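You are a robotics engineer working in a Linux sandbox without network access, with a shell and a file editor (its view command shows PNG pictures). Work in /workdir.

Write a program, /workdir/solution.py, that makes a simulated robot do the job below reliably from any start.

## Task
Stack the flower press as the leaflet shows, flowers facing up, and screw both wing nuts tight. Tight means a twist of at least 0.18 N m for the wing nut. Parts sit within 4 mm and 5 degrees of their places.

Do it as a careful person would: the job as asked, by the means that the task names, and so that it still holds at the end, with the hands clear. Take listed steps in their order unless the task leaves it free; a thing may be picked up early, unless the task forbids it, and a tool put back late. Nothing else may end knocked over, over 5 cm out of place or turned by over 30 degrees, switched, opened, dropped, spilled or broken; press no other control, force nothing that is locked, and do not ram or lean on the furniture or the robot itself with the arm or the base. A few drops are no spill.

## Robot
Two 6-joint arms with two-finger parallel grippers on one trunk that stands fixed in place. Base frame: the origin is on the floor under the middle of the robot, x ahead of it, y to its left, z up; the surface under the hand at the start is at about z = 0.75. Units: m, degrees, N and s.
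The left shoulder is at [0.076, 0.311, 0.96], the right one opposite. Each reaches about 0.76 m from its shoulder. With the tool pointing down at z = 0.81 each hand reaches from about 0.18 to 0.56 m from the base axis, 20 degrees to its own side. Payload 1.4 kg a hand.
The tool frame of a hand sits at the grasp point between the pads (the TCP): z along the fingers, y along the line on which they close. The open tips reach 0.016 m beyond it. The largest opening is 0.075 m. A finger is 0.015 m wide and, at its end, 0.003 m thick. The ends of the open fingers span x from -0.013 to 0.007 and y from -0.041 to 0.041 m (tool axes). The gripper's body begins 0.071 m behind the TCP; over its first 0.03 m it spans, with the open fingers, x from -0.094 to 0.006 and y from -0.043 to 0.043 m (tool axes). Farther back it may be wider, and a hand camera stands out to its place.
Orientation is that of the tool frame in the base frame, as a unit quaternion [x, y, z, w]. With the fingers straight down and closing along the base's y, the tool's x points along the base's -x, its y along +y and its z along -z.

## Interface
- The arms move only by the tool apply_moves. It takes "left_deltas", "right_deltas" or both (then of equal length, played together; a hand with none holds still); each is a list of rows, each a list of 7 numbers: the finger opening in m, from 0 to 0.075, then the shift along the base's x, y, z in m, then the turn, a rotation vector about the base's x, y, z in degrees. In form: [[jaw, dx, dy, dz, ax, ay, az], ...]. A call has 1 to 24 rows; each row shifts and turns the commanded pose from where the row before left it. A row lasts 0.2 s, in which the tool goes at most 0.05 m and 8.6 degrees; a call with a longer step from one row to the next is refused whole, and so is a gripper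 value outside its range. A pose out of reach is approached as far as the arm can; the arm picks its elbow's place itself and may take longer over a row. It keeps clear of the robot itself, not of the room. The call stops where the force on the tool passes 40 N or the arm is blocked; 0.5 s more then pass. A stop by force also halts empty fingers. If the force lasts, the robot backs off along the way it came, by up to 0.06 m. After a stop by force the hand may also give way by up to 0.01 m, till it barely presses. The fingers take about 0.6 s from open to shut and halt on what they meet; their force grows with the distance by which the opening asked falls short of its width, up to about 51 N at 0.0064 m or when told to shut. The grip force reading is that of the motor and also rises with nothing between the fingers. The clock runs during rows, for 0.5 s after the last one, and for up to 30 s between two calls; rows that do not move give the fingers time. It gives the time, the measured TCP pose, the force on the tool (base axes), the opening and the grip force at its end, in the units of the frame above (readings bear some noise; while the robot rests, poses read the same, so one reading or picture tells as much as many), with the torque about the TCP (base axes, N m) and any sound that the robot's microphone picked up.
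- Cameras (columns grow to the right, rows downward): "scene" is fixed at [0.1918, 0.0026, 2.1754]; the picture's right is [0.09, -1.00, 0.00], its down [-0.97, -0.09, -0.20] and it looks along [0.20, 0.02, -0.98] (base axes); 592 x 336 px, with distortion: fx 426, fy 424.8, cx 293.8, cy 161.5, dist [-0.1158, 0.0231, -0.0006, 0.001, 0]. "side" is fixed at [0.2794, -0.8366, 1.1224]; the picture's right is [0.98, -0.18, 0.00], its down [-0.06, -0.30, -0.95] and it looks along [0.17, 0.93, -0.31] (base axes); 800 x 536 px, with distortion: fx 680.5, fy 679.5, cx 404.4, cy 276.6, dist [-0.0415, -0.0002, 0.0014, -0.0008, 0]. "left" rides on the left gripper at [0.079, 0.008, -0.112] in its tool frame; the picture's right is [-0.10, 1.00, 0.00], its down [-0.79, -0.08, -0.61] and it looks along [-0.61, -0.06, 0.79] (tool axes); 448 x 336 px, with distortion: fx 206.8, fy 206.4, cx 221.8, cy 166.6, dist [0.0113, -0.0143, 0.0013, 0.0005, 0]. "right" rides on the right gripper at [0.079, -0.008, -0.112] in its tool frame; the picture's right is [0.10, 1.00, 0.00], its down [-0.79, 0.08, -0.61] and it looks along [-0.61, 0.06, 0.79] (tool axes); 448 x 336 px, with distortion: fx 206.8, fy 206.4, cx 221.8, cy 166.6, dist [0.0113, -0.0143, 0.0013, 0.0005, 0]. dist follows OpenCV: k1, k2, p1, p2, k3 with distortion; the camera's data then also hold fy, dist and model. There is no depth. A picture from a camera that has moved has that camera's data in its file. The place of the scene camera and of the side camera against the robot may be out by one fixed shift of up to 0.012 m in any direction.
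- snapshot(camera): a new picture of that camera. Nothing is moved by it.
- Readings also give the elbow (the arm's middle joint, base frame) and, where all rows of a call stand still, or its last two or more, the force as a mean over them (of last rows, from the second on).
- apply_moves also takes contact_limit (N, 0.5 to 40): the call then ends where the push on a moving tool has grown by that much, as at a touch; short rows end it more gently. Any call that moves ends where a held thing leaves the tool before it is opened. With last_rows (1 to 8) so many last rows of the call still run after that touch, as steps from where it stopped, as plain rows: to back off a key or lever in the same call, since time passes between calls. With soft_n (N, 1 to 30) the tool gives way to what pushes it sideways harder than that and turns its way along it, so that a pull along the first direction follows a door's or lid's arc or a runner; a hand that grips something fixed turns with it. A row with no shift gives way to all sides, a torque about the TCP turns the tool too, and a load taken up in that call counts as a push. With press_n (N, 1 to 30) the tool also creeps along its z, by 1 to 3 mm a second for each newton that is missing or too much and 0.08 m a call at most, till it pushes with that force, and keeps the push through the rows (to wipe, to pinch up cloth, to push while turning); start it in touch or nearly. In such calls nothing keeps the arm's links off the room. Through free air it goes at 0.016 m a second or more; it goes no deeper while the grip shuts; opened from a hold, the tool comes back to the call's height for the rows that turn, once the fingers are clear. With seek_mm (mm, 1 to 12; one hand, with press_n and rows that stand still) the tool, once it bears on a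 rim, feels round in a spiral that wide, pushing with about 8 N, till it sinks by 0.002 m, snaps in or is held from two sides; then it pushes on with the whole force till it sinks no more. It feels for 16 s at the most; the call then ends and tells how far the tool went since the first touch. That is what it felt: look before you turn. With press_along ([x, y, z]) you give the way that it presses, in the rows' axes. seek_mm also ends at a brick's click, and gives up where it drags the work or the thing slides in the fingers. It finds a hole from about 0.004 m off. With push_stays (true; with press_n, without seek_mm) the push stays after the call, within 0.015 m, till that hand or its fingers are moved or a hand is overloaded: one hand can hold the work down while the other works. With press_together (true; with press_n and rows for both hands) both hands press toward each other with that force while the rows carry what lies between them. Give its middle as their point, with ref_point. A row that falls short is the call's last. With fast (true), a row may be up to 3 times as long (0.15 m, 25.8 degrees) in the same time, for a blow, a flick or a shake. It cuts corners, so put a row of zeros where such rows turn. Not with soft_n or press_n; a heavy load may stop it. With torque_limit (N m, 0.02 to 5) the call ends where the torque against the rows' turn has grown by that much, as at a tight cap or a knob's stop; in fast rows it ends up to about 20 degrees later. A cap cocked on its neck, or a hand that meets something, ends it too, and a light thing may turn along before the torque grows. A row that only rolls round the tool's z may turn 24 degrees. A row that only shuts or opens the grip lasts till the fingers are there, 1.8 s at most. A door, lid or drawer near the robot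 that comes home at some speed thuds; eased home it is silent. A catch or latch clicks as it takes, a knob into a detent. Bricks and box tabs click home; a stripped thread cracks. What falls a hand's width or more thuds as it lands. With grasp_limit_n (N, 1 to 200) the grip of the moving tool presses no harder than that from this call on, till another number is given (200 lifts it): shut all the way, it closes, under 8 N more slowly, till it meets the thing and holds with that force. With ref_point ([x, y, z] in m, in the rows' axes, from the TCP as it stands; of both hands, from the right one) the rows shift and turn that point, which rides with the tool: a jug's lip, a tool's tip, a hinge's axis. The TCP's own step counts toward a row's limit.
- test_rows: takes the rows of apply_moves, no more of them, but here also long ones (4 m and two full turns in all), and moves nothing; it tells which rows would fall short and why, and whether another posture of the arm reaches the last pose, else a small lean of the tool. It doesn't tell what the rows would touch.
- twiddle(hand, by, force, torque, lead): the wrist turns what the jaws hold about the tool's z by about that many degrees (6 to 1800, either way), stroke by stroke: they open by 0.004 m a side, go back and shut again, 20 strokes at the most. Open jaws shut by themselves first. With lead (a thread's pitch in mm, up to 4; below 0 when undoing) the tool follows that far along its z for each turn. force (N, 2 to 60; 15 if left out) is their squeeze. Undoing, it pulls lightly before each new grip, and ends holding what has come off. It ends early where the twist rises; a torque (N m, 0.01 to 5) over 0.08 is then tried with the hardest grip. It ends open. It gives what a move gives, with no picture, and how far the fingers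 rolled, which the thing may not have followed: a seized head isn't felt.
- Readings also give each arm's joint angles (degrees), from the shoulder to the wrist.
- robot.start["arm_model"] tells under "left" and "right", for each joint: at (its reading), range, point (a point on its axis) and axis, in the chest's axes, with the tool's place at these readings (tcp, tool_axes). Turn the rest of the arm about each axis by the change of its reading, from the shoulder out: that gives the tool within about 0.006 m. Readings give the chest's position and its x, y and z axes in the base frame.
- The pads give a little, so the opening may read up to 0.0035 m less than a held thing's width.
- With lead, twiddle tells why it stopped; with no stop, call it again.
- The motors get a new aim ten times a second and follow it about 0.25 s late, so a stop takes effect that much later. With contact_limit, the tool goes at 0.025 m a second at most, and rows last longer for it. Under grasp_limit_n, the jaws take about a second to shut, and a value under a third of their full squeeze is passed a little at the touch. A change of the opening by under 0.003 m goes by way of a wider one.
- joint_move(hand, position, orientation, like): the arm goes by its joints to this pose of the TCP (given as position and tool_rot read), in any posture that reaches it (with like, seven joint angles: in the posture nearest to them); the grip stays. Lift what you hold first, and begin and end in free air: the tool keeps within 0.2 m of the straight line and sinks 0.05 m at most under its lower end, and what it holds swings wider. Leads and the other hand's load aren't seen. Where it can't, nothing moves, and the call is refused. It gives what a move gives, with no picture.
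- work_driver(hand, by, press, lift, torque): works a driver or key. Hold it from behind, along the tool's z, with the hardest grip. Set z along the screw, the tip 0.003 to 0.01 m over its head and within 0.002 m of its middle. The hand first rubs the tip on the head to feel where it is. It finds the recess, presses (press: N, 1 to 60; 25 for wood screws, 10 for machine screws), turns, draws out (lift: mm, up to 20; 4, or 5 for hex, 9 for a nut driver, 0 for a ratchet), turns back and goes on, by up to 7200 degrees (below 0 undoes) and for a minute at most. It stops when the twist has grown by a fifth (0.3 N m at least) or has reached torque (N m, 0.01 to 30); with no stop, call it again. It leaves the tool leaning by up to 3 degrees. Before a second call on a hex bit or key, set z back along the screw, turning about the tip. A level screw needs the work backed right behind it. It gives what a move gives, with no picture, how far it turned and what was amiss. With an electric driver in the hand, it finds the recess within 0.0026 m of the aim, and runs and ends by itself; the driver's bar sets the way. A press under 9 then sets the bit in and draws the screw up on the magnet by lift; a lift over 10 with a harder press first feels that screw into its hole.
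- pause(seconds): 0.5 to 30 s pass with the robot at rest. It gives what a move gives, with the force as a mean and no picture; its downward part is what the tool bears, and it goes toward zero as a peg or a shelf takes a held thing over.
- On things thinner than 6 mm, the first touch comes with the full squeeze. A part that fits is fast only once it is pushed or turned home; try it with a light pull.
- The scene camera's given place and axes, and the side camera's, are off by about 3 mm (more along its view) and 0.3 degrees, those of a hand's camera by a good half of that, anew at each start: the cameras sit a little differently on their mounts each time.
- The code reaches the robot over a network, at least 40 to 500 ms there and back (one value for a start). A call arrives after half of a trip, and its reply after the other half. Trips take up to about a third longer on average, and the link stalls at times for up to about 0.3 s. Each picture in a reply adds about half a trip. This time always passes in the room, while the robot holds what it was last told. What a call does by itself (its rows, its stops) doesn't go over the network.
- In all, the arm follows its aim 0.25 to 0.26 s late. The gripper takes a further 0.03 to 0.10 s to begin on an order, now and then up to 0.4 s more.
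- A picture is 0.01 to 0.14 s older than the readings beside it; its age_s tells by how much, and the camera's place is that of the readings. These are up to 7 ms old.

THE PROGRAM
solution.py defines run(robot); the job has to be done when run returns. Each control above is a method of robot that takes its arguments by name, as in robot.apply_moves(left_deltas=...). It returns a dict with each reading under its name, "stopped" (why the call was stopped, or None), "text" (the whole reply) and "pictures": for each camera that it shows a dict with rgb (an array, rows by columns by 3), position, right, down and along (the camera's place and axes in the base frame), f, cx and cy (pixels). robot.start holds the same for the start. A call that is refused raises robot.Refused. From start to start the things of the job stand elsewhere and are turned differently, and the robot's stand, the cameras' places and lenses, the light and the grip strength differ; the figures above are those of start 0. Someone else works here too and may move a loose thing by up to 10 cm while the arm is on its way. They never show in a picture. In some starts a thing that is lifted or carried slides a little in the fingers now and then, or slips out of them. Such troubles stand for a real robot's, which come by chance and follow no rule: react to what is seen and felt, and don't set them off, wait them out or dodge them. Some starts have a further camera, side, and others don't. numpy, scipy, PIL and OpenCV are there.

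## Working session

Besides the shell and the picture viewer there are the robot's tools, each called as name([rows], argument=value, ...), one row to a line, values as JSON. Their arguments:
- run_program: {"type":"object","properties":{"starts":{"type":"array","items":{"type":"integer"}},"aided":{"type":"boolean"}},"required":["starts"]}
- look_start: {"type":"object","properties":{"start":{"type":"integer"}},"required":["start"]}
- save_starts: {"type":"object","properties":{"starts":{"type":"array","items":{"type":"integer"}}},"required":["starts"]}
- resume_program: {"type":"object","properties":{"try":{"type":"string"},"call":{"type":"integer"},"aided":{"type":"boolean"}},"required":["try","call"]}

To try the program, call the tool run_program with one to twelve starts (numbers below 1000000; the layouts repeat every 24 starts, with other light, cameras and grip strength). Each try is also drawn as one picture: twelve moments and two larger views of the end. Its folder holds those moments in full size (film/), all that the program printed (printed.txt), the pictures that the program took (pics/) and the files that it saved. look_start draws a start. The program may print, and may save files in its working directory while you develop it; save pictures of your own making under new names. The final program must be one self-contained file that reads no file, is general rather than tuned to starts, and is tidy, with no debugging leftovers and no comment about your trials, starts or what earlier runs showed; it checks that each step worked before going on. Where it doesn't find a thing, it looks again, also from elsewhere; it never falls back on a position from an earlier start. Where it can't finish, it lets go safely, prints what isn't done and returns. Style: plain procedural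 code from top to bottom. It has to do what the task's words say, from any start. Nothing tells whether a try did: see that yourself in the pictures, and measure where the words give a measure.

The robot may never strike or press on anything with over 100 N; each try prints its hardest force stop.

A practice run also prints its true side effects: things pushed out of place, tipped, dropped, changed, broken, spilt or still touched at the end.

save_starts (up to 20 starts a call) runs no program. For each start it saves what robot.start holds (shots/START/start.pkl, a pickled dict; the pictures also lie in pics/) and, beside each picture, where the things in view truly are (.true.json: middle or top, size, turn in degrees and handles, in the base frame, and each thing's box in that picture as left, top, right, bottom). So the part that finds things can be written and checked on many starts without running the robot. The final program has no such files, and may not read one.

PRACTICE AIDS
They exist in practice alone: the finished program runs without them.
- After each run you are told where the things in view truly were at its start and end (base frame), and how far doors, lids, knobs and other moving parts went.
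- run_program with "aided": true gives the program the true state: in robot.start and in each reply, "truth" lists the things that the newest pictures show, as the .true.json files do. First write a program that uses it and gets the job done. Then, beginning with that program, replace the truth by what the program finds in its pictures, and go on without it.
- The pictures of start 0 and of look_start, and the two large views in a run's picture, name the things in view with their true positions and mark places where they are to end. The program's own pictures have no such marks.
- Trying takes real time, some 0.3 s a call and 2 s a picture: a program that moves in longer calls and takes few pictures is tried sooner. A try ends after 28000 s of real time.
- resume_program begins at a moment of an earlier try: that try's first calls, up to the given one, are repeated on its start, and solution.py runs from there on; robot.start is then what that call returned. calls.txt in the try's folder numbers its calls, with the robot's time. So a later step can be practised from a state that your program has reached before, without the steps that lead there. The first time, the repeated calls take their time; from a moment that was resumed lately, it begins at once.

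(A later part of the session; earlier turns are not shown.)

```bash
cd /workdir && cat src/10_core.py
```

```text
"""Stack the flower press, put on the washers and tighten the wing nuts.

Lengths are in metres and angles in degrees, unless a name says otherwise. A pose is a
4 x 4 matrix. The pose of a part is that of the middle of its top face, x along its length.
"""
import itertools

import cv2
import numpy as np
from scipy import ndimage
from scipy.spatial.transform import Rotation

SIDE = {'left': 1, 'right': -1}
PARTNER = {'left': 'right', 'right': 'left'}
TABLE = 0.75
REST_TOP, WASHER_LEVEL, BASE_TOP = TABLE + 0.012, TABLE + 0.014, TABLE + 0.015
BOLT_X = 0.085
BOLT_HEIGHT = 0.040
GRIP_X = -0.078
HOLE_RADIUS = 0.004
RINGS = {'washer': (0.01, 0.0033, 0.002), 'nut': (0.007, 0.003, 0.008)}
WING = [(0.0055, -0.003), (0.0045, 0.001), (0.013, 0.009), (0.0165, 0.004)]
BLOTTERS = ('pink', 'yellow', 'blue')
LEAFLET_ORDER = ('spacer', 'pink', 'spacer', 'yellow', 'spacer', 'blue', 'spacer', 'board')
SIZE = {'base': (0.22, 0.08, 0.015), 'board': (0.22, 0.058, 0.012), 'spacer': (0.2, 0.056, 0.003),
        **{colour: (0.2, 0.056, 0.002) for colour in BLOTTERS}}

UPPER_ARM, FOREARM, ELBOW_STRAIGHT = 0.264, 0.25224, np.radians(13.76)
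WRIST_TO_TCP = np.array([0.044, 0.0, 0.1663])
OPEN, TIP = 0.075, 0.016
# Centre and radius of balls round the hand's camera, the gripper's body and the wrist.
HAND_BALLS = np.array([(0.079, 0, -0.112, 0.025), (-0.085, 0.04, -0.085, 0.02), (-0.085, -0.04, -0.085, 0.02),
                       (0, 0.04, -0.085, 0.02), (0, -0.04, -0.085, 0.02), (-0.044, 0, -0.24, 0.08)])
FINGER_BALLS = np.array([(x, y * side, z, 0.006) for side in (1, -1)
                         for x, y, z in ((0, 0.02, 0.012), (-0.02, 0.022, -0.008), (-0.04, 0.022, -0.028))])
# Azimuth toward the arm's own side, radius and pitch of the views that cover the table.
SWEEP = ((-42, 0.42, 0), (-30, 0.64, 25), (-5, 0.4, 0), (0, 0.63, 25), (-50, 0.27, -10), (30, 0.45, 0))

state = {}


class Trouble(Exception):
    """A step did not work out."""


# ---------------------------------------------------------------- geometry

def shift(x=0.0, y=0.0, z=0.0):
    pose = np.eye(4)
    pose[:3, 3] = x, y, z
    return pose


def spin(axis, radians):
    pose = np.eye(4)
    i, j = (axis + 1) % 3, (axis + 2) % 3
    pose[i, i] = pose[j, j] = np.cos(radians)
    pose[j, i] = np.sin(radians)
    pose[i, j] = -pose[j, i]
    return pose


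def turn(degrees):
    return spin(2, np.radians(degrees))


def twist(motion):
    """The pose for a shift and a rotation vector in radians."""
    pose = shift(*motion[:3])
    pose[:3, :3] = Rotation.from_rotvec(motion[3:]).as_matrix()
    return pose


def untwist(pose):
    return np.r_[pose[:3, 3], Rotation.from_matrix(pose[:3, :3]).as_rotvec()]


def adjoint(pose):
    rotation = pose[:3, :3]
    return np.block([[rotation, np.cross(pose[:3, 3], rotation, axisb=0, axisc=0)], [np.zeros((3, 3)), rotation]])


def spread(mm, degrees):
    """Standard deviations for a twist."""
    return np.r_[np.ones(3) * mm / 1000, np.radians(np.ones(3) * degrees)]


def inverse(pose):
    return np.linalg.inv(pose)


def apply(pose, points):
    return np.asarray(points) @ pose[:3, :3].T + pose[:3, 3]


def wrap(degrees, period=360):
    return (degrees + period / 2) % period - period / 2


def yaw_of(pose):
    return np.degrees(np.arctan2(-pose[0, 1], pose[1, 1]))


def level(pose, z):
    return shift(*pose[:2, 3], z) @ turn(yaw_of(pose))


def distance(a, b):
    """The horizontal distance between two poses."""
    return np.linalg.norm(a[:2, 3] - b[:2, 3])


def hang(heading, pitch=0.0, roll=0.0):
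    """The tool pointing down, its camera behind; pitch leans the fingers ahead, roll to the left."""
    return turn(heading) @ spin(0, np.radians(roll)) @ spin(1, np.radians(180 - pitch))


def corners(part, margin=0.0):
    length, width, thickness = SIZE[part['kind']]
    x, y = length / 2 + margin, width / 2 + margin
    top = [(x, y), (-x, y), (-x, -y), (x, -y)]
    return apply(part['at'], [(*point, z) for z in (0, -thickness) for point in top])


def depth_inside(part, points):
    """How far points lie inside the footprint of a part; below 0 outside."""
    local = apply(inverse(level(part['at'], 0)), points)[..., :2]
    beyond = np.abs(local) - np.array(SIZE[part['kind']][:2]) / 2
    return -np.linalg.norm(np.maximum(beyond, 0), axis=-1) - np.minimum(beyond.max(-1), 0)


def face_points(part, fraction=(1.0, 1.0), count=(21, 7)):
    x, y = (np.linspace(-0.5, 0.5, n) * f * s for n, f, s in zip(count, fraction, SIZE[part['kind']]))
    return apply(part['at'], [(i, j, 0) for i in x for j in y])


# ---------------------------------------------------------------- the arms' kinematics

def shoulder(hand):
    return np.array([0.06, 0.3 * SIDE[hand], 0.96])


def forward(hand, joints):
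    azimuth, lift, elbow, wrist, sway, roll = joints
    return (shift(*shoulder(hand)) @ spin(2, azimuth) @ shift(x=0.02) @ spin(1, lift) @ shift(z=UPPER_ARM)
            @ spin(1, elbow - ELBOW_STRAIGHT) @ shift(z=FOREARM) @ spin(1, wrist + ELBOW_STRAIGHT)
            @ shift(z=0.074) @ spin(0, -sway) @ spin(2, -roll) @ shift(*WRIST_TO_TCP))


def backward(hand, pose):
    """Joint angles in radians for a pose, or an array of poses; out of reach the elbow comes out straight."""
    x, y, z = np.moveaxis(pose[..., :3, 3] - pose[..., :3, :3] @ WRIST_TO_TCP - shoulder(hand), -1, 0)
    azimuth = np.arctan2(y, x)
    cos, sin = np.cos(azimuth)[..., None], np.sin(azimuth)[..., None]
    ahead, left = cos * pose[..., 0, :] + sin * pose[..., 1, :], cos * pose[..., 1, :] - sin * pose[..., 0, :]
    slope = np.arctan2(ahead[..., 2], pose[..., 2, 2]) % (2 * np.pi)
    out, up = np.hypot(x, y) - 0.02 - 0.074 * np.sin(slope), z - 0.074 * np.cos(slope)
    bend = np.arccos(np.clip((out ** 2 + up ** 2 - UPPER_ARM ** 2 - FOREARM ** 2) / (2 * UPPER_ARM * FOREARM), -1, 1))
    lift = np.arctan2(out, up) - np.arctan2(FOREARM * np.sin(bend), UPPER_ARM + FOREARM * np.cos(bend))
    elbow = bend + ELBOW_STRAIGHT
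    return np.stack([azimuth, lift, elbow, slope - lift - elbow, np.arcsin(left[..., 2]),
                     -np.arctan2(left[..., 0], left[..., 1])], -1)


# An arm's errors: joint offsets, sag of four joints, a shift of the tool, a twist of the camera
# on its mount, and the pixels by which bright faces bloom in its pictures.
ERROR_SPREAD = np.r_[np.radians([1.5, 1.5, 2, 4, 3, 3, 1, 1, 1, 1]), [0.005] * 3, spread(2.5, 0.25), 0.4]
MIDDLE_JOINTS = np.radians([0, 10, 100, 70, 0, 0])


def joint_errors(joints, errors):
    lift, elbow, wrist, sway, roll = joints[1:]
    hand_lever = np.sin(lift + elbow + wrist)
    fore_lever = np.sin(lift + elbow - ELBOW_STRAIGHT) - 1 + 0.4 * hand_lever
    levers = [np.sin(lift) + 0.6 * fore_lever, fore_lever, hand_lever, np.sin(sway)]
    return errors[:6] + np.r_[0, errors[6:10] * levers, 0]


def arm_shift(hand, errors):
    bent = MIDDLE_JOINTS + joint_errors(MIDDLE_JOINTS, errors)
    return shift(*(forward(hand, MIDDLE_JOINTS) - forward(hand, bent))[:3, 3] + errors[10:13])


def true_pose(hand, reading, errors=None):
    errors = state['errors'][hand] if errors is None else errors
    joints = backward(hand, reading)
    bent = forward(hand, joints + joint_errors(joints, errors))
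    return arm_shift(hand, errors) @ bent @ inverse(forward(hand, joints)) @ reading


def joints_for(hand, pose):
    """What the joints read when the tool truly is at this pose."""
    errors = state['errors'][hand]
    joints = backward(hand, inverse(state['shift'][hand]) @ pose)
    return joints - joint_errors(joints - joint_errors(joints, errors), errors)


def wall_gap(poses):
    return state['wall'] - (poses[..., 1, :3] @ HAND_BALLS[:, :3].T + HAND_BALLS[:, 3]).max(-1) - poses[..., 1, 3]


def ease(hand, poses):
    """By how many degrees the joints stay inside their working range; below 0 a pose is out of reach."""
    joints = np.degrees(backward(hand, inverse(state['shift'][hand]) @ poses))
    margin = np.minimum(joints - [-100, -50, 34, -80, -78, -110], [100, 110, 160, 80, 78, 110] - joints).min(-1)
    return np.minimum(margin, 1000 * wall_gap(poses))


def azimuth_of(hand, pose):
    x, y = pose[:2, 3] - shoulder(hand)[:2]
    return np.degrees(np.arctan2(y, x))


def radius_of(hand, pose):
    return np.linalg.norm(pose[:2, 3] - shoulder(hand)[:2])


# ---------------------------------------------------------------- moving

def reading_of(hand):
    pose = shift(*state['reply'][hand + '_position'])
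    pose[:3, :3] = Rotation.from_quat(state['reply'][hand + '_tool_rot']).as_matrix()
    return pose


def tool_at(hand):
    return true_pose(hand, reading_of(hand))


def aim_of(hand):
    return true_pose(hand, state['command'][hand])


def width_of(hand):
    return state['reply'][hand + '_width']


def follow(hand, poses, **options):
    """Play true tool poses, one a row. Returns why the robot stopped early, or None."""
    commands = [state['command'][hand]] + [forward(hand, joints_for(hand, pose)) for pose in poses]
    rows = []
    for old, new in zip(commands, commands[1:]):
        step = np.r_[new[:3, 3] - old[:3, 3], np.degrees(untwist(new @ inverse(old))[3:])]
        count = int(max(np.linalg.norm(step[:3]) / 0.048, np.linalg.norm(step[3:]) / 8.4)) + 1
        rows += [[state['jaw'][hand], *(step / count).tolist()]] * count
    state['command'][hand] = commands[-1]
    for first in range(0, len(rows), 24):
        state['reply'] = state['robot'].apply_moves(**{hand + '_deltas': rows[first:first + 24]}, **options)
        if state['reply']['stopped']:
            state['command'][hand] = reading_of(hand)
            break
    return state['reply']['stopped']


def to_polar(hand, pose):
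    centre = apply(pose, -WRIST_TO_TCP) - shoulder(hand)
    azimuth, heading = np.degrees(np.arctan2(centre[1], centre[0])), yaw_of(pose)
    local = turn(-heading) @ pose
    pitch, roll = np.arctan2(local[0, 2], -local[0, 0]), np.arcsin(local[2, 1])
    return np.array([azimuth, np.hypot(*centre[:2]), pose[2, 3], wrap(heading - azimuth), *np.degrees([pitch, roll])])


def from_polar(hand, polar):
    azimuth, radius, z, heading, pitch, roll = polar
    pose = hang(azimuth + heading, pitch, roll)
    pose[:3, 3] = shoulder(hand) + turn(azimuth)[:3, 0] * radius + pose[:3, :3] @ WRIST_TO_TCP
    pose[2, 3] = z
    return pose


def eased(count):
    t = np.arange(1, count + 1) / count
    return t ** 3 * (10 - 15 * t + 6 * t * t)


def path(hand, start, goal, speed=0.2, least=3):
    """A smooth way that swings the wrist round the shoulder, so that it stays in reach."""
    a, b = to_polar(hand, start), to_polar(hand, goal)
    swing = np.linalg.norm((b - a)[3:] + [b[0] - a[0], 0, 0])
    seconds = max(np.linalg.norm((goal - start)[:3, 3]) / speed, swing / (200 * speed)) * 1.9
    return [from_polar(hand, a + (b - a) * t) for t in eased(max(least, int(np.ceil(seconds / 0.2))))]


def move(hand, *goals, speed=0.2, jaw=None, settle=0):
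    if jaw is not None:
        state['jaw'][hand] = jaw
    poses = [aim_of(hand)]
    for goal in goals:
        poses += path(hand, poses[-1], goal, speed)
    stopped = follow(hand, poses[1:] + poses[-1:] * settle)
    if stopped:
        raise Trouble(f'the {hand} arm was stopped: {stopped}')


def within_reach(hand, pose, margin=0):
    """The pose, drawn in toward the shoulder as far as the elbow needs."""
    polar = to_polar(hand, pose)
    while polar[1] > 0.25 and np.degrees(joints_for(hand, from_polar(hand, polar))[2]) < 30 + margin:
        polar[1] -= 0.002
    return from_polar(hand, polar)


def raised(hand, pose, by):
    return within_reach(hand, shift(z=by) @ pose)


def travel(hand, goal, height=0.86, speed=0.2, jaw=None, settle=2):
    """Go up, across and down."""
    stops = [raised(hand, pose, height - pose[2, 3]) for pose in (aim_of(hand), goal) if pose[2, 3] < height - 0.005]
    move(hand, *stops, goal, speed=speed, jaw=jaw, settle=settle)


def nudge(pose, goal, actual, gain=1.0):
    """Correct a pose by the way from actual to goal."""
    moved = twist(np.r_[0, 0, 0, gain * untwist(goal @ inverse(actual))[3:]]) @ pose
    moved[:3, 3] = pose[:3, 3] + gain * (goal - actual)[:3, 3]
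    return moved


def steer(hand, goal, speed=0.1, gain=1.0):
    """Move the command by the way that the tool still has to go."""
    move(hand, nudge(aim_of(hand), goal, tool_at(hand), gain), speed=speed, settle=1)


def trim(hand, goal, tolerance=0.0015):
    """Work off what the soft joints leave of a move."""
    for _ in range(4):
        error = untwist(inverse(goal) @ tool_at(hand))
        if np.linalg.norm(error[:3]) < tolerance and np.linalg.norm(error[3:]) < np.radians(0.8):
            break
        steer(hand, goal, gain=0.8)


def set_jaw(hand, opening, **options):
    state['jaw'][hand] = opening
    follow(hand, [aim_of(hand)], **options)
    return width_of(hand)


def park(hand):
    """Swing an arm out of the scene camera's view, keeping off the wall."""
    poses = [from_polar(hand, (azimuth * SIDE[hand], 0.24, 0.99, -20 * SIDE[hand], 0, 0)) for azimuth in (50, 40, 30, 20)]
    goal = next((pose for pose in poses if wall_gap(pose) > 0.015), poses[-1])
    if np.linalg.norm((goal - aim_of(hand))[:3, 3]) > 0.03:
        travel(hand, goal, settle=0)


def begin(robot):
    state.update(robot=robot, reply=robot.start, scene_twist=np.zeros(6), wall=0.5, stack=[], nuts=[], held=None,
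                 errors={hand: np.zeros(len(ERROR_SPREAD)) for hand in SIDE},
                 shift={hand: np.eye(4) for hand in SIDE}, jaw={hand: OPEN for hand in SIDE})
    state['command'] = {hand: reading_of(hand) for hand in SIDE}
    state['mount'] = {hand: inverse(reading_of(hand)) @ given_pose(robot.start['pictures'][hand]) for hand in SIDE}
```

```bash
cd /workdir && cat src/40_handle.py src/45_arrange.py src/50_stack.py
```

```text
# ---------------------------------------------------------------- handling flat parts

def survey():
    """With both arms out of the way, look over the whole table."""
    for hand in SIDE:
        park(hand)
    view = take_view('scene')
    return view, find_parts(view)


def stack_height():
    return sum(SIZE[kind][2] for kind in state['stack'])


def base_part():
    return {'kind': 'base', 'at': state['base']}


def clear_of_press(poses, balls=HAND_BALLS):
    """Whether balls on the hand stay off the bolts and the stack, for an array of tool poses."""
    local = (inverse(state['base']) @ poses)[..., None, :3, :]
    centres = (local[..., :3] @ balls[:, :3, None])[..., 0] + local[..., 3]
    beyond = np.maximum(np.abs(centres) - [0.11, 0.03, BOLT_HEIGHT], 0)
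    return (np.linalg.norm(beyond, axis=-1) > balls[:, 3]).all(-1)


def grip_on(end, pitch, roll):
    """A tool pose in a flat part's frame: the fingers beside it, near the end that is under the camera."""
    depth = 0.0072 + 0.00012 * abs(roll) - 0.004 * abs(np.sin(np.radians(pitch)))
    return turn(end) @ shift(GRIP_X, 0, -depth) @ hang(0, pitch, roll) @ shift(z=-TIP)


def grip_choices(rolls=(0, 4, -4, 8, -8), pitches=(0, 10, -10, 20, 30)):
    """The grips on a flat part, and what speaks against each."""
    choices = list(itertools.product((0, 180), pitches, rolls))
    return (np.array([grip_on(*choice) for choice in choices]),
            np.array([0.12 * abs(pitch) + 0.8 * abs(roll) for _, pitch, roll in choices]))


def comfort(hand, poses, rise):
    """How well a hand reaches poses and the way above them: 0 at best, very low where it does not."""
    margin = np.minimum(ease(hand, poses), ease(hand, shift(z=rise) @ poses))
    return np.where(margin > 0, np.minimum(margin, 14) - 14, -1000)


def look_at(hand, part, freedom, hidden=()):
    """Fit a part in a new picture of a hand's camera; None if it is not there."""
    view = without(take_view(hand), *hidden)
    fit = refine(view, part, freedom)
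    for widen in (1, 2):
        if not sound(fit):
            correction = search(view, [part], part['at'], freedom * widen)
            fit = refine(view, {**part, 'at': correction @ part['at']}, freedom)
    return fit if sound(fit, 0.65) else None


def inspect(hand, part, grip):
    """From above the place of a grip, find just where a part lies."""
    for rise, back in ((0.07, 0.0), (0.12, 0.03)):
        hover = shift(z=rise) @ part['at'] @ grip @ shift(x=back)
        travel(hand, within_reach(hand, hover), jaw=OPEN)
        fit = look_at(hand, part, spread([5, 5, 6], [6, 4, 2]))
        if fit:
            return fit
    raise Trouble(f"the {part['kind']} is not where it was seen")


def close_on(hand, goal, opening, widths):
    """Come down on a thing with open fingers, shut them and check the width of what they hold."""
    move(hand, raised(hand, goal, 0.024), jaw=opening, speed=0.12, settle=1)
    trim(hand, raised(hand, goal, 0.019), 0.002)
    steer(hand, shift(z=0.001) @ goal)
    trim(hand, goal, 0.002)
    if tool_at(hand)[2, 3] > goal[2, 3] + 0.004:
        raise Trouble('the fingers landed on something')
    if not widths[0] < set_jaw(hand, 0.0) < widths[1]:
        raise Trouble('the fingers closed on the wrong width')


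def rise(hand, by, jaw=None):
    move(hand, raised(hand, aim_of(hand), by), speed=0.1, jaw=jaw, settle=1)


def held_fit(view):
    """Find where the flat part sits in the fingers, with the bare table behind it; it may have slid."""
    held = state['held']
    part = {'kind': held['kind'], 'at': view['tool'] @ held['at']}
    if width_of(view['camera']) < 0.045:
        raise Trouble(f"the {held['kind']} slipped out of the fingers")
    freedom = spread([2, 1, 1.5], [1.5, 2, 0.8])
    fit = refine(view, part, freedom, (4, 2.5, 2, 2), GRIP_X)
    if not sound(fit, 0.85):
        correction = search(view, [part], view['tool'], spread([10, 1, 3], [2, 6, 1]), any_colour=True)
        other = refine(view, {**part, 'at': correction @ part['at']}, freedom, pivot=GRIP_X)
        fit = max(fit, other, key=lambda option: np.nansum(option['sides']))
    if not sound(fit, 0.5):
        raise Trouble(f"the {held['kind']} is not seen in the fingers")
    held['at'] = inverse(view['tool']) @ fit['at']
    return fit


def pick_up(hand, part, grip):
    """Take a flat part. In the hand, its x points away from the camera."""
    end = turn(0 if grip[0, 0] < 0 else 180)
    close_on(hand, part['at'] @ grip, 0.07, (0.05, 0.061))
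    state['held'] = {'kind': part['kind'], 'hand': hand, 'from': part['at'] @ end,
                     'at': inverse(tool_at(hand)) @ part['at'] @ end}
    state['held']['at'][1, 3] = (inverse(grip) @ end)[1, 3]
    rise(hand, 0.05)
    held_fit(take_view(hand))


def let_go(hand, opening=0.07):
    set_jaw(hand, opening)
    state['held'] = None
    rise(hand, 0.06)


def put_down(hand, place):
    """Lay the held part at a place."""
    goal = place @ inverse(state['held']['at'])
    travel(hand, raised(hand, goal, 0.03), speed=0.15)
    trim(hand, raised(hand, goal, 0.02), 0.003)
    steer(hand, goal, speed=0.05)
    let_go(hand, min(width_of(hand) + 0.015, OPEN))


def drag(hand, part, way):
    """Pull a flat part along with the tips of the shut fingers, leaning as far as the reach needs."""
    start = shift(*part['at'][:3, 3])
    leans = itertools.product((25, 35, 42, 48, 54), (80, -80))
    poses = [start @ hang(azimuth_of(hand, start) + side, 0, -np.sign(side) * lean) @ shift(z=-TIP) for lean, side in leans]
    poses = np.array([[pose, shift(*way) @ pose] for pose in poses])
    scores = (comfort(hand, poses, 0.02) - 1000 * ~clear_of_press(poses)).min(1) - 0.1 * np.arange(len(poses))
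    if scores.max() < -100:
        raise Trouble(f"the {part['kind']} is out of reach")
    touch = poses[scores.argmax(), 0]
    travel(hand, raised(hand, touch, 0.03), jaw=0.0)
    trim(hand, raised(hand, touch, 0.012), 0.003)
    pressed = shift(z=-0.013) @ nudge(aim_of(hand), touch, tool_at(hand))
    move(hand, pressed, speed=0.05, settle=1)
    pressed[2, 3] = min(pressed[2, 3], touch[2, 3] - 0.010)
    follow(hand, [shift(*way * t) @ pressed for t in np.linspace(0, 1, int(np.linalg.norm(way) / 0.006) + 2)])
    for _ in range(2):
        left = (touch[:2, 3] + way - tool_at(hand)[:2, 3]) @ way / (way @ way)
        move(hand, shift(*way * max(left, 0)) @ aim_of(hand), speed=0.04, settle=1)
    move(hand, shift(z=0.05) @ tool_at(hand), speed=0.1)
# ---------------------------------------------------------------- making room to work

def bolt_tip(base, side):
    return base @ shift(side * BOLT_X, 0, BOLT_HEIGHT)


def facing_away(hand, bases):
    """Poses of the base, turned so that the bolt at -x is on this hand's side."""
    return np.where(bases[..., 1:2, :1] * SIDE[hand] < 0, bases, bases @ turn(180))


def locate_base(hand):
    """Look at the base from above with a hand's camera."""
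    for heading, stand_off in ((0, 0.22), (40, 0.26), (-40, 0.26)):
        travel(hand, viewpoint(hand, state['base'][:3, 3], heading, 15, stand_off), height=0.88)
        fit = look_at(hand, base_part(), spread([8, 8, 1.5], [0.5, 0.5, 4]), stack_bodies(state['base']))
        if fit:
            state['base'] = level(fit['at'], BASE_TOP)
            return
    raise Trouble('the base is not where it was seen')


def work_costs(bases):
    """What speaks against each place for the base: both hands lay plates on it, and either turns each nut."""
    grips, strains = grip_choices(rolls=(0,), pitches=(0, 10, 20, 30))
    near = grips[:, 0, 3] < 0
    cost = sum((2 * strains[near] - comfort(hand, facing_away(hand, bases)[:, None] @ grips[near], 0.06)).min(1)
               for hand in SIDE) + 200 * np.maximum(np.abs(bases[:, 0, 0]) - 0.45, 0)
    for side in (1, -1):
        tips = bolt_tip(bases, side)[:, :2, 3]
        radius = np.min([np.linalg.norm(tips - (state['shift'][hand][:2, 3] + shoulder(hand)[:2]), axis=1)
                         for hand in SIDE], axis=0)
        cost += 250 * np.maximum(radius - 0.45, 0) + 1000 * np.maximum(radius - 0.52, 0) + 500 * np.maximum(0.3 - radius, 0)
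    return cost


def plan_carry(goal):
    """The best way to carry the base by a bolt: its score, the hand, the grip and the pose to reach."""
    height = stack_height() + 0.004
    options = []
    for hand, side in itertools.product(SIDE, (1, -1)):
        heading = azimuth_of(hand, bolt_tip(state['base'], side)) - yaw_of(state['base'])
        leans = list(itertools.product(range(-75, 76, 15), (0, 15, 28, 38, 45)))
        grips = np.array([shift(side * BOLT_X, 0, height + 0.0004 * max(pitch - 30, 0)) @ hang(heading + sway, pitch)
                          @ shift(z=-TIP) for sway, pitch in leans])
        first = comfort(hand, state['base'] @ grips, 0.03) - [0.1 * pitch + 0.01 * abs(sway) for sway, pitch in leans]
        for end in (goal, goal @ turn(180)):
            scores = first + comfort(hand, end @ grips, 0.05) - 0.06 * abs(wrap(yaw_of(end) - yaw_of(state['base'])))
            options.append((scores.max(), hand, grips[scores.argmax()], end))
    return max(options, key=lambda option: option[0])


def choose_work_place(bare):
    """The place for the base that suits the work best, and what speaks against it."""
    places, gaps = free_places('base', bare, 0.011)
    middle = (places[:, 0, 3] < 0.6) & (np.abs(places[:, 1, 3]) < 0.25)
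    places, gaps = places[middle], gaps[middle]
    turned = np.abs(wrap(np.degrees(np.arctan2(places[:, 1, 0], places[:, 0, 0])) - yaw_of(state['base']), 180))
    costs = (work_costs(places) + 300 * np.maximum(0.03 - gaps, 0) + 0.03 * turned
             + 15 * np.linalg.norm(places[:, :2, 3] - state['base'][:2, 3], axis=1))
    for index in np.argsort(costs)[:200:5]:
        if plan_carry(places[index])[0] > -100:
            return places[index], costs[index]
    raise Trouble('there is no place for the base that both hands reach')


def carry_base(goal):
    """Lift the base by one of its bolts, over whatever stands in the way, and set it down at a goal."""
    _, hand, grip, end = plan_carry(goal)
    travel(hand, raised(hand, state['base'] @ grip, 0.075), height=0.88, jaw=OPEN)
    fit = look_at(hand, base_part(), spread([6, 6, 1.5], [0.5, 0.5, 3]), stack_bodies(state['base']))
    if not fit:
        raise Trouble('the base is not where it was seen')
    state['base'] = level(fit['at'], BASE_TOP)
    close_on(hand, state['base'] @ grip, 0.04, (0.0015, 0.009))
    grip = inverse(state['base']) @ tool_at(hand)
    state['held'] = {'kind': 'base', 'hand': hand}
    rise(hand, 0.06)
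    move(hand, raised(hand, end @ grip, 0.06), speed=0.08, settle=2)
    for height in (0.025, 0.018, 0.0):
        steer(hand, shift(z=height) @ end @ grip, speed=0.04)
    trim(hand, end @ grip, 0.003)
    state['base'] = level(tool_at(hand) @ inverse(grip), BASE_TOP)
    move(hand, shift(z=-0.002) @ tool_at(hand), speed=0.05)
    let_go(hand, 0.04)
    locate_base(hand)


def pull_closer(hand, part, others):
    """Drag a part across its length toward the arm, as far as it is needed and the way is free."""
    across = part['at'][:2, 1] * np.sign(part['at'][:2, 1] @ (shoulder(hand)[:2] - part['at'][:2, 3]))
    way = 0.0
    while way < 0.3:
        moved = {**part, 'at': shift(*across * (way + 0.005)) @ part['at']}
        if radius_of(hand, moved['at']) < 0.44 or any(overlap(moved, other, 0.022) > 0 for other in others):
            break
        way += 0.005
    if way > 0.01:
        drag(hand, part, across * way)
    return way > 0.01


def clear_board(board, bare):
    """Take the board off the blotters and lay it on the bare table."""
    hand = 'right' if board['at'][1, 3] < 0.1 else 'left'
    travel(hand, viewpoint(hand, board['at'][:3, 3], 0, 20, 0.22), jaw=OPEN)
    board = look_at(hand, board, spread([6, 6, 8], [8, 5, 2])) or board
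    places, gaps = free_places('board', bare, 0.016)
    costs = 300 * np.maximum(0.035 - gaps, 0) + 20 * np.abs(places[:, 1, 3] + 0.45)
    order = np.argsort(costs)[:1500]
    places, costs = np.r_[places[order], places[order] @ turn(180)], np.tile(costs[order], 2)
    grips, strains = grip_choices(rolls=(0, 5, -5, 10, -10))
    first = comfort(hand, board['at'] @ grips, 0.02) - strains + 100 * ((board['at'] @ grips)[:, 2, 3] - TABLE)
    first -= 1000 * ~clear_of_press(board['at'] @ grips)
    if first.max() < -100:
        drag(hand, board, 0.06 * (shoulder(hand)[:2] - board['at'][:2, 3]) / radius_of(hand, board['at']))
        return
    scores = first + comfort(hand, places[:, None] @ grips, 0.03) - costs[:, None]
    place, grip = np.unravel_index(scores.argmax(), scores.shape)
    if scores.max() < -100:
        raise Trouble('there is no free place for the board')
    pick_up(hand, inspect(hand, board, grips[grip]), grips[grip])
    put_down(hand, places[place] @ turn(0 if grips[grip][0, 0] < 0 else 180))
# ---------------------------------------------------------------- putting a hole over a bolt

def next_aim(misses, clearance):
    """The likeliest place for a hole to drop on its bolt, given the measured places where it did not."""
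    grid = np.stack(np.meshgrid(*[np.linspace(-0.004, 0.004, 33)] * 2), -1)
    odds = 1 / (1 + (grid ** 2).sum(-1) / 0.0012 ** 2) ** 2
    for miss in misses:
        odds *= 1 - 0.7 * np.exp(-(((grid - miss) ** 2).sum(-1) / clearance ** 2) ** 2)
    return grid.reshape(-1, 2)[ndimage.gaussian_filter(odds, 3).argmax()]


def peck(hand, low, stroke):
    """Go up, round and straight down to a pose. On the same way, friction leaves about the same error."""
    high = shift(z=stroke) @ low
    aside = shift(*turn(azimuth_of(hand, low))[:2, :2] @ (-0.005, 0.005))
    move(hand, shift(z=high[2, 3] - aim_of(hand)[2, 3]) @ aim_of(hand), aside @ high, high, low, speed=0.06, settle=1)


def find_bolt(hand, gap_now, clearance, depth, sink):
    """Peck at a bolt until the held thing's hole sinks over it, by up to depth.

    gap_now() measures the way from the bolt's tip to the hole. The first peck ends in the air.
    """
    centred = shift(*-gap_now()) @ aim_of(hand)
    peck(hand, shift(z=0.006) @ centred, 0.016)
    centred = shift(*-gap_now()) @ aim_of(hand)
    misses = []
    for attempt in range(20):
        aim = next_aim(misses, clearance)
        peck(hand, shift(*aim, -depth) @ centred, depth + 0.012)
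        gap = gap_now()
        if gap[2] < -sink and np.linalg.norm(gap[:2]) < 0.004:
            return
        misses.append(gap[:2])
        centred = shift(*(aim - gap[:2]) * max(0.3, 1 / (attempt + 1.4))) @ centred
    raise Trouble(f"the {state['held']['kind']} does not go on the bolt")


# ---------------------------------------------------------------- stacking

def stack_bodies(base):
    """The corners of a box round what is stacked on the base."""
    if not state['stack']:
        return []
    length, width, _ = SIZE[state['stack'][-1]]
    box = itertools.product((-length / 2, length / 2), (-width / 2, width / 2), (0, stack_height()))
    return [apply(base, np.array(list(box)) * [1.01, 1.04, 1])]


def see_base(view, guess, *hidden):
    """The base's pose in a close view, apart from what hides it."""
    freedom = spread([4, 4, 1.5], [0.4, 0.4, 1.5])
    for widen in (0, 1, 2):
        if widen:
            guess = search(without(view, *hidden), [{'kind': 'base', 'at': guess}], guess,
                           spread([6 * widen, 6 * widen, 1], [0.3, 0.3, 3])) @ guess
        fit = refine(without(view, *hidden, *stack_bodies(guess), margin=2), {'kind': 'base', 'at': guess}, freedom)
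        if sound(fit, 0.75 - 0.07 * widen):
            return fit['at']
    raise Trouble('the base is not where it was seen')


def watch_far_bolt(hand):
    """Bring a hand's camera to look in along the base at the far bolt; gives the base as it sees it."""
    tip = bolt_tip(state['base'], 1)
    leans = list(itertools.product(range(-70, 71, 10), (-45, -35)))
    poses = np.array([sighting(hand, tip[:3, 3], yaw_of(tip) + aside, pitch, 0.21) for aside, pitch in leans])
    scores = comfort(hand, poses, 0.02) - [0.2 * (abs(aside) + pitch) for aside, pitch in leans]
    travel(hand, within_reach(hand, poses[scores.argmax()]), height=0.9, jaw=OPEN)
    return see_base(take_view(hand), state['base'])


def held_over_base(hand):
    """The held part's pose on the base, as its own hand's camera sees the near ends of both."""
    view, held = take_view(hand), state['held']
    part = refine(view, {'kind': held['kind'], 'at': view['tool'] @ held['at']}, spread([1, 0.4, 0.5], [0.5, 0.5, 0.4]),
                  (3, 2, 2), GRIP_X)
    if width_of(hand) < 0.045 or not np.nanmax(part['sides'][[1, 4]]) > 0.6:
        raise Trouble(f"the {held['kind']} slid in the fingers")
    state['base'] = see_base(view, level(state['base'], BASE_TOP), corners(part, 0.001))
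    return inverse(state['base']) @ part['at']


def seen_from_far_end(hand, kind, pose):
    """Make a part's pose on the base exact at the far end, with the watching hand's camera."""
    view = take_view(hand)
    part = {'kind': kind, 'at': state['watched'] @ pose}
    state['watched'] = see_base(view, state['watched'], corners(part, 0.003))
    part['at'] = state['watched'] @ pose
    freedom = spread([0.4, 0.5, 1.5], [1.5, 2, 1])
    starts = [part['at'] @ shift(-BOLT_X) @ spin(1, -tilt) @ turn(yaw) @ shift(BOLT_X)
              for tilt in np.radians([0, 3, -3, 7, 11]) for yaw in (0, 1.5, -1.5)]
    fits = [refine(view, {**part, 'at': start}, freedom, (4, 2.5, 2), -BOLT_X) for start in starts]
    fit = max(fits, key=lambda fit: np.nansum(fit['sides'] * [1, 0, 0.5, 0.5, 1]))
    if not fit['sides'][0] > 0.6:
        raise Trouble(f'the far end of the {kind} is not seen')
    return inverse(state['watched']) @ fit['at']


def hole_gaps(kind, pose):
    """The ways from the near and the far bolt's tip to the holes in a part's underside."""
    return np.array([apply(pose, (x, 0, -SIZE[kind][2])) - (x, 0, BOLT_HEIGHT) for x in (-BOLT_X, BOLT_X)])


def hole_pose(kind, height, tilt=3.5):
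    """A part's pose on the base with its near hole at a height over the bolt's tip and its far end raised."""
    return shift(-BOLT_X, 0, BOLT_HEIGHT + height) @ spin(1, -np.radians(tilt)) @ shift(BOLT_X, 0, SIZE[kind][2])


def lay_on_bolts(hand):
    """Thread the held part on the near bolt, then on the far one, and let it down."""
    kind, watcher = state['held']['kind'], PARTNER[hand]

    def measure():
        return seen_from_far_end(watcher, kind, held_over_base(hand))

    def corrected(pose, wanted):
        goal = state['base'] @ wanted @ inverse(state['base'] @ pose) @ tool_at(hand)
        return nudge(aim_of(hand), goal, tool_at(hand))

    state['watched'] = watch_far_bolt(watcher)
    beside = shift(y=-0.085 * SIDE[hand]) @ hole_pose(kind, 0.03)
    travel(hand, state['base'] @ beside @ inverse(state['held']['at']), 0.85, speed=0.15)
    held_fit(take_view(hand))
    move(hand, corrected(held_over_base(hand), hole_pose(kind, 0.022)), speed=0.1, settle=1)
    move(hand, corrected(measure(), hole_pose(kind, 0.014)), speed=0.08, settle=1)
    find_bolt(hand, lambda: state['base'][:3, :3] @ hole_gaps(kind, held_over_base(hand))[0], 0.001, 0.007, 0.0025)

    pose = measure()
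    for attempt in range(10):
        if hole_gaps(kind, pose)[1, 2] < -0.0045:
            break
        if attempt:
            move(hand, shift(z=0.016) @ aim_of(hand), speed=0.05, settle=1)
            pose = measure()
        if hole_gaps(kind, pose)[0, 2] > -0.001:
            raise Trouble(f'the {kind} came off the near bolt')
        above = corrected(pose, hole_pose(kind, hole_gaps(kind, pose)[0, 2]))
        below = shift(z=-0.019 - hole_gaps(kind, pose)[0, 2] - 0.003 * bool(attempt)) @ above
        move(hand, above, below, speed=0.04, settle=1)
        pose = measure()
    else:
        raise Trouble(f'the {kind} does not go on the far bolt')

    lowest = stack_height() - BOLT_HEIGHT + max(0.0095 - SIZE[kind][2], 0.001)
    move(hand, corrected(pose, hole_pose(kind, min(lowest, hole_gaps(kind, pose)[0, 2]), tilt=1)), speed=0.04, settle=1)
    let_go(hand)
    check_top(hand, kind)


def check_top(hand, kind):
    """Make sure from both ends that a part lies flat and square on the stack, and count it in."""
    seat = shift(z=stack_height() + SIZE[kind][2])
    view = take_view(hand)
    base = level(state['base'], BASE_TOP)
    base = see_base(view, base, corners({'kind': kind, 'at': base @ seat}, 0.002))
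    state['base'] = level(base, BASE_TOP)
    near = refine(view, {'kind': kind, 'at': base @ seat}, spread([1.5, 1, 0.5], [0.2, 0.2, 0.4]), (3, 2, 2))
    far = hole_gaps(kind, seen_from_far_end(PARTNER[hand], kind, seat))[1] - hole_gaps(kind, seat)[1]
    if not near['sides'][1] > 0.4 or np.abs(far[:2]).max() > 0.004 or far[2] > 0.012:
        raise Trouble(f'the {kind} does not lie flat on the stack')
    offsets = np.array([(hole_gaps(kind, inverse(base) @ near['at']) - hole_gaps(kind, seat))[0], far]).clip(-0.001, 0.001)
    state['top'] = seat @ shift(*offsets.mean(0)[:2]) @ spin(2, (offsets[1, 1] - offsets[0, 1]) / (2 * BOLT_X))
    state['stack'].append(kind)


def plan_transfer(hand, part):
    """The best grip for taking a part to the bolts: its score, the grip, and the base turned to match."""
    grips, strains = grip_choices()
    ends = np.array([turn(0 if grip[0, 0] < 0 else 180) for grip in grips])
    first = comfort(hand, part['at'] @ grips, 0.015) - strains - 1000 * ~clear_of_press(part['at'] @ grips)
    base = facing_away(hand, state['base'])
    scores = first + 1.5 * comfort(hand, base @ shift(z=stack_height() + 0.01) @ ends @ grips, 0.05)
    return scores.max(), grips[scores.argmax()], base


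def stack_part(kind):
    """Find the nearest part of a kind, pull it into reach if need be, and put it on the bolts."""
    for _ in range(4):
        _, parts = survey()
        loose = [part for part in parts if part['kind'] != 'base' and overlap(part, base_part()) < 0.5]
        choices = [(hand, part) for hand in SIDE for part in loose if part['kind'] == kind]
        if not choices:
            raise Trouble(f'no {kind} is to be seen')
        hand, part = min(choices, key=lambda choice: radius_of(choice[0], choice[1]['at']))
        score, grip, base = plan_transfer(hand, part)
        if score > -9 or radius_of(hand, part['at']) < 0.47 or not pull_closer(
                hand, part, [other for other in parts if other is not part]):
            break
    if score < -100:
        raise Trouble(f'the {kind} is out of reach')
    state['base'] = base
    pick_up(hand, inspect(hand, part, grip), grip)
    lay_on_bolts(hand)
```

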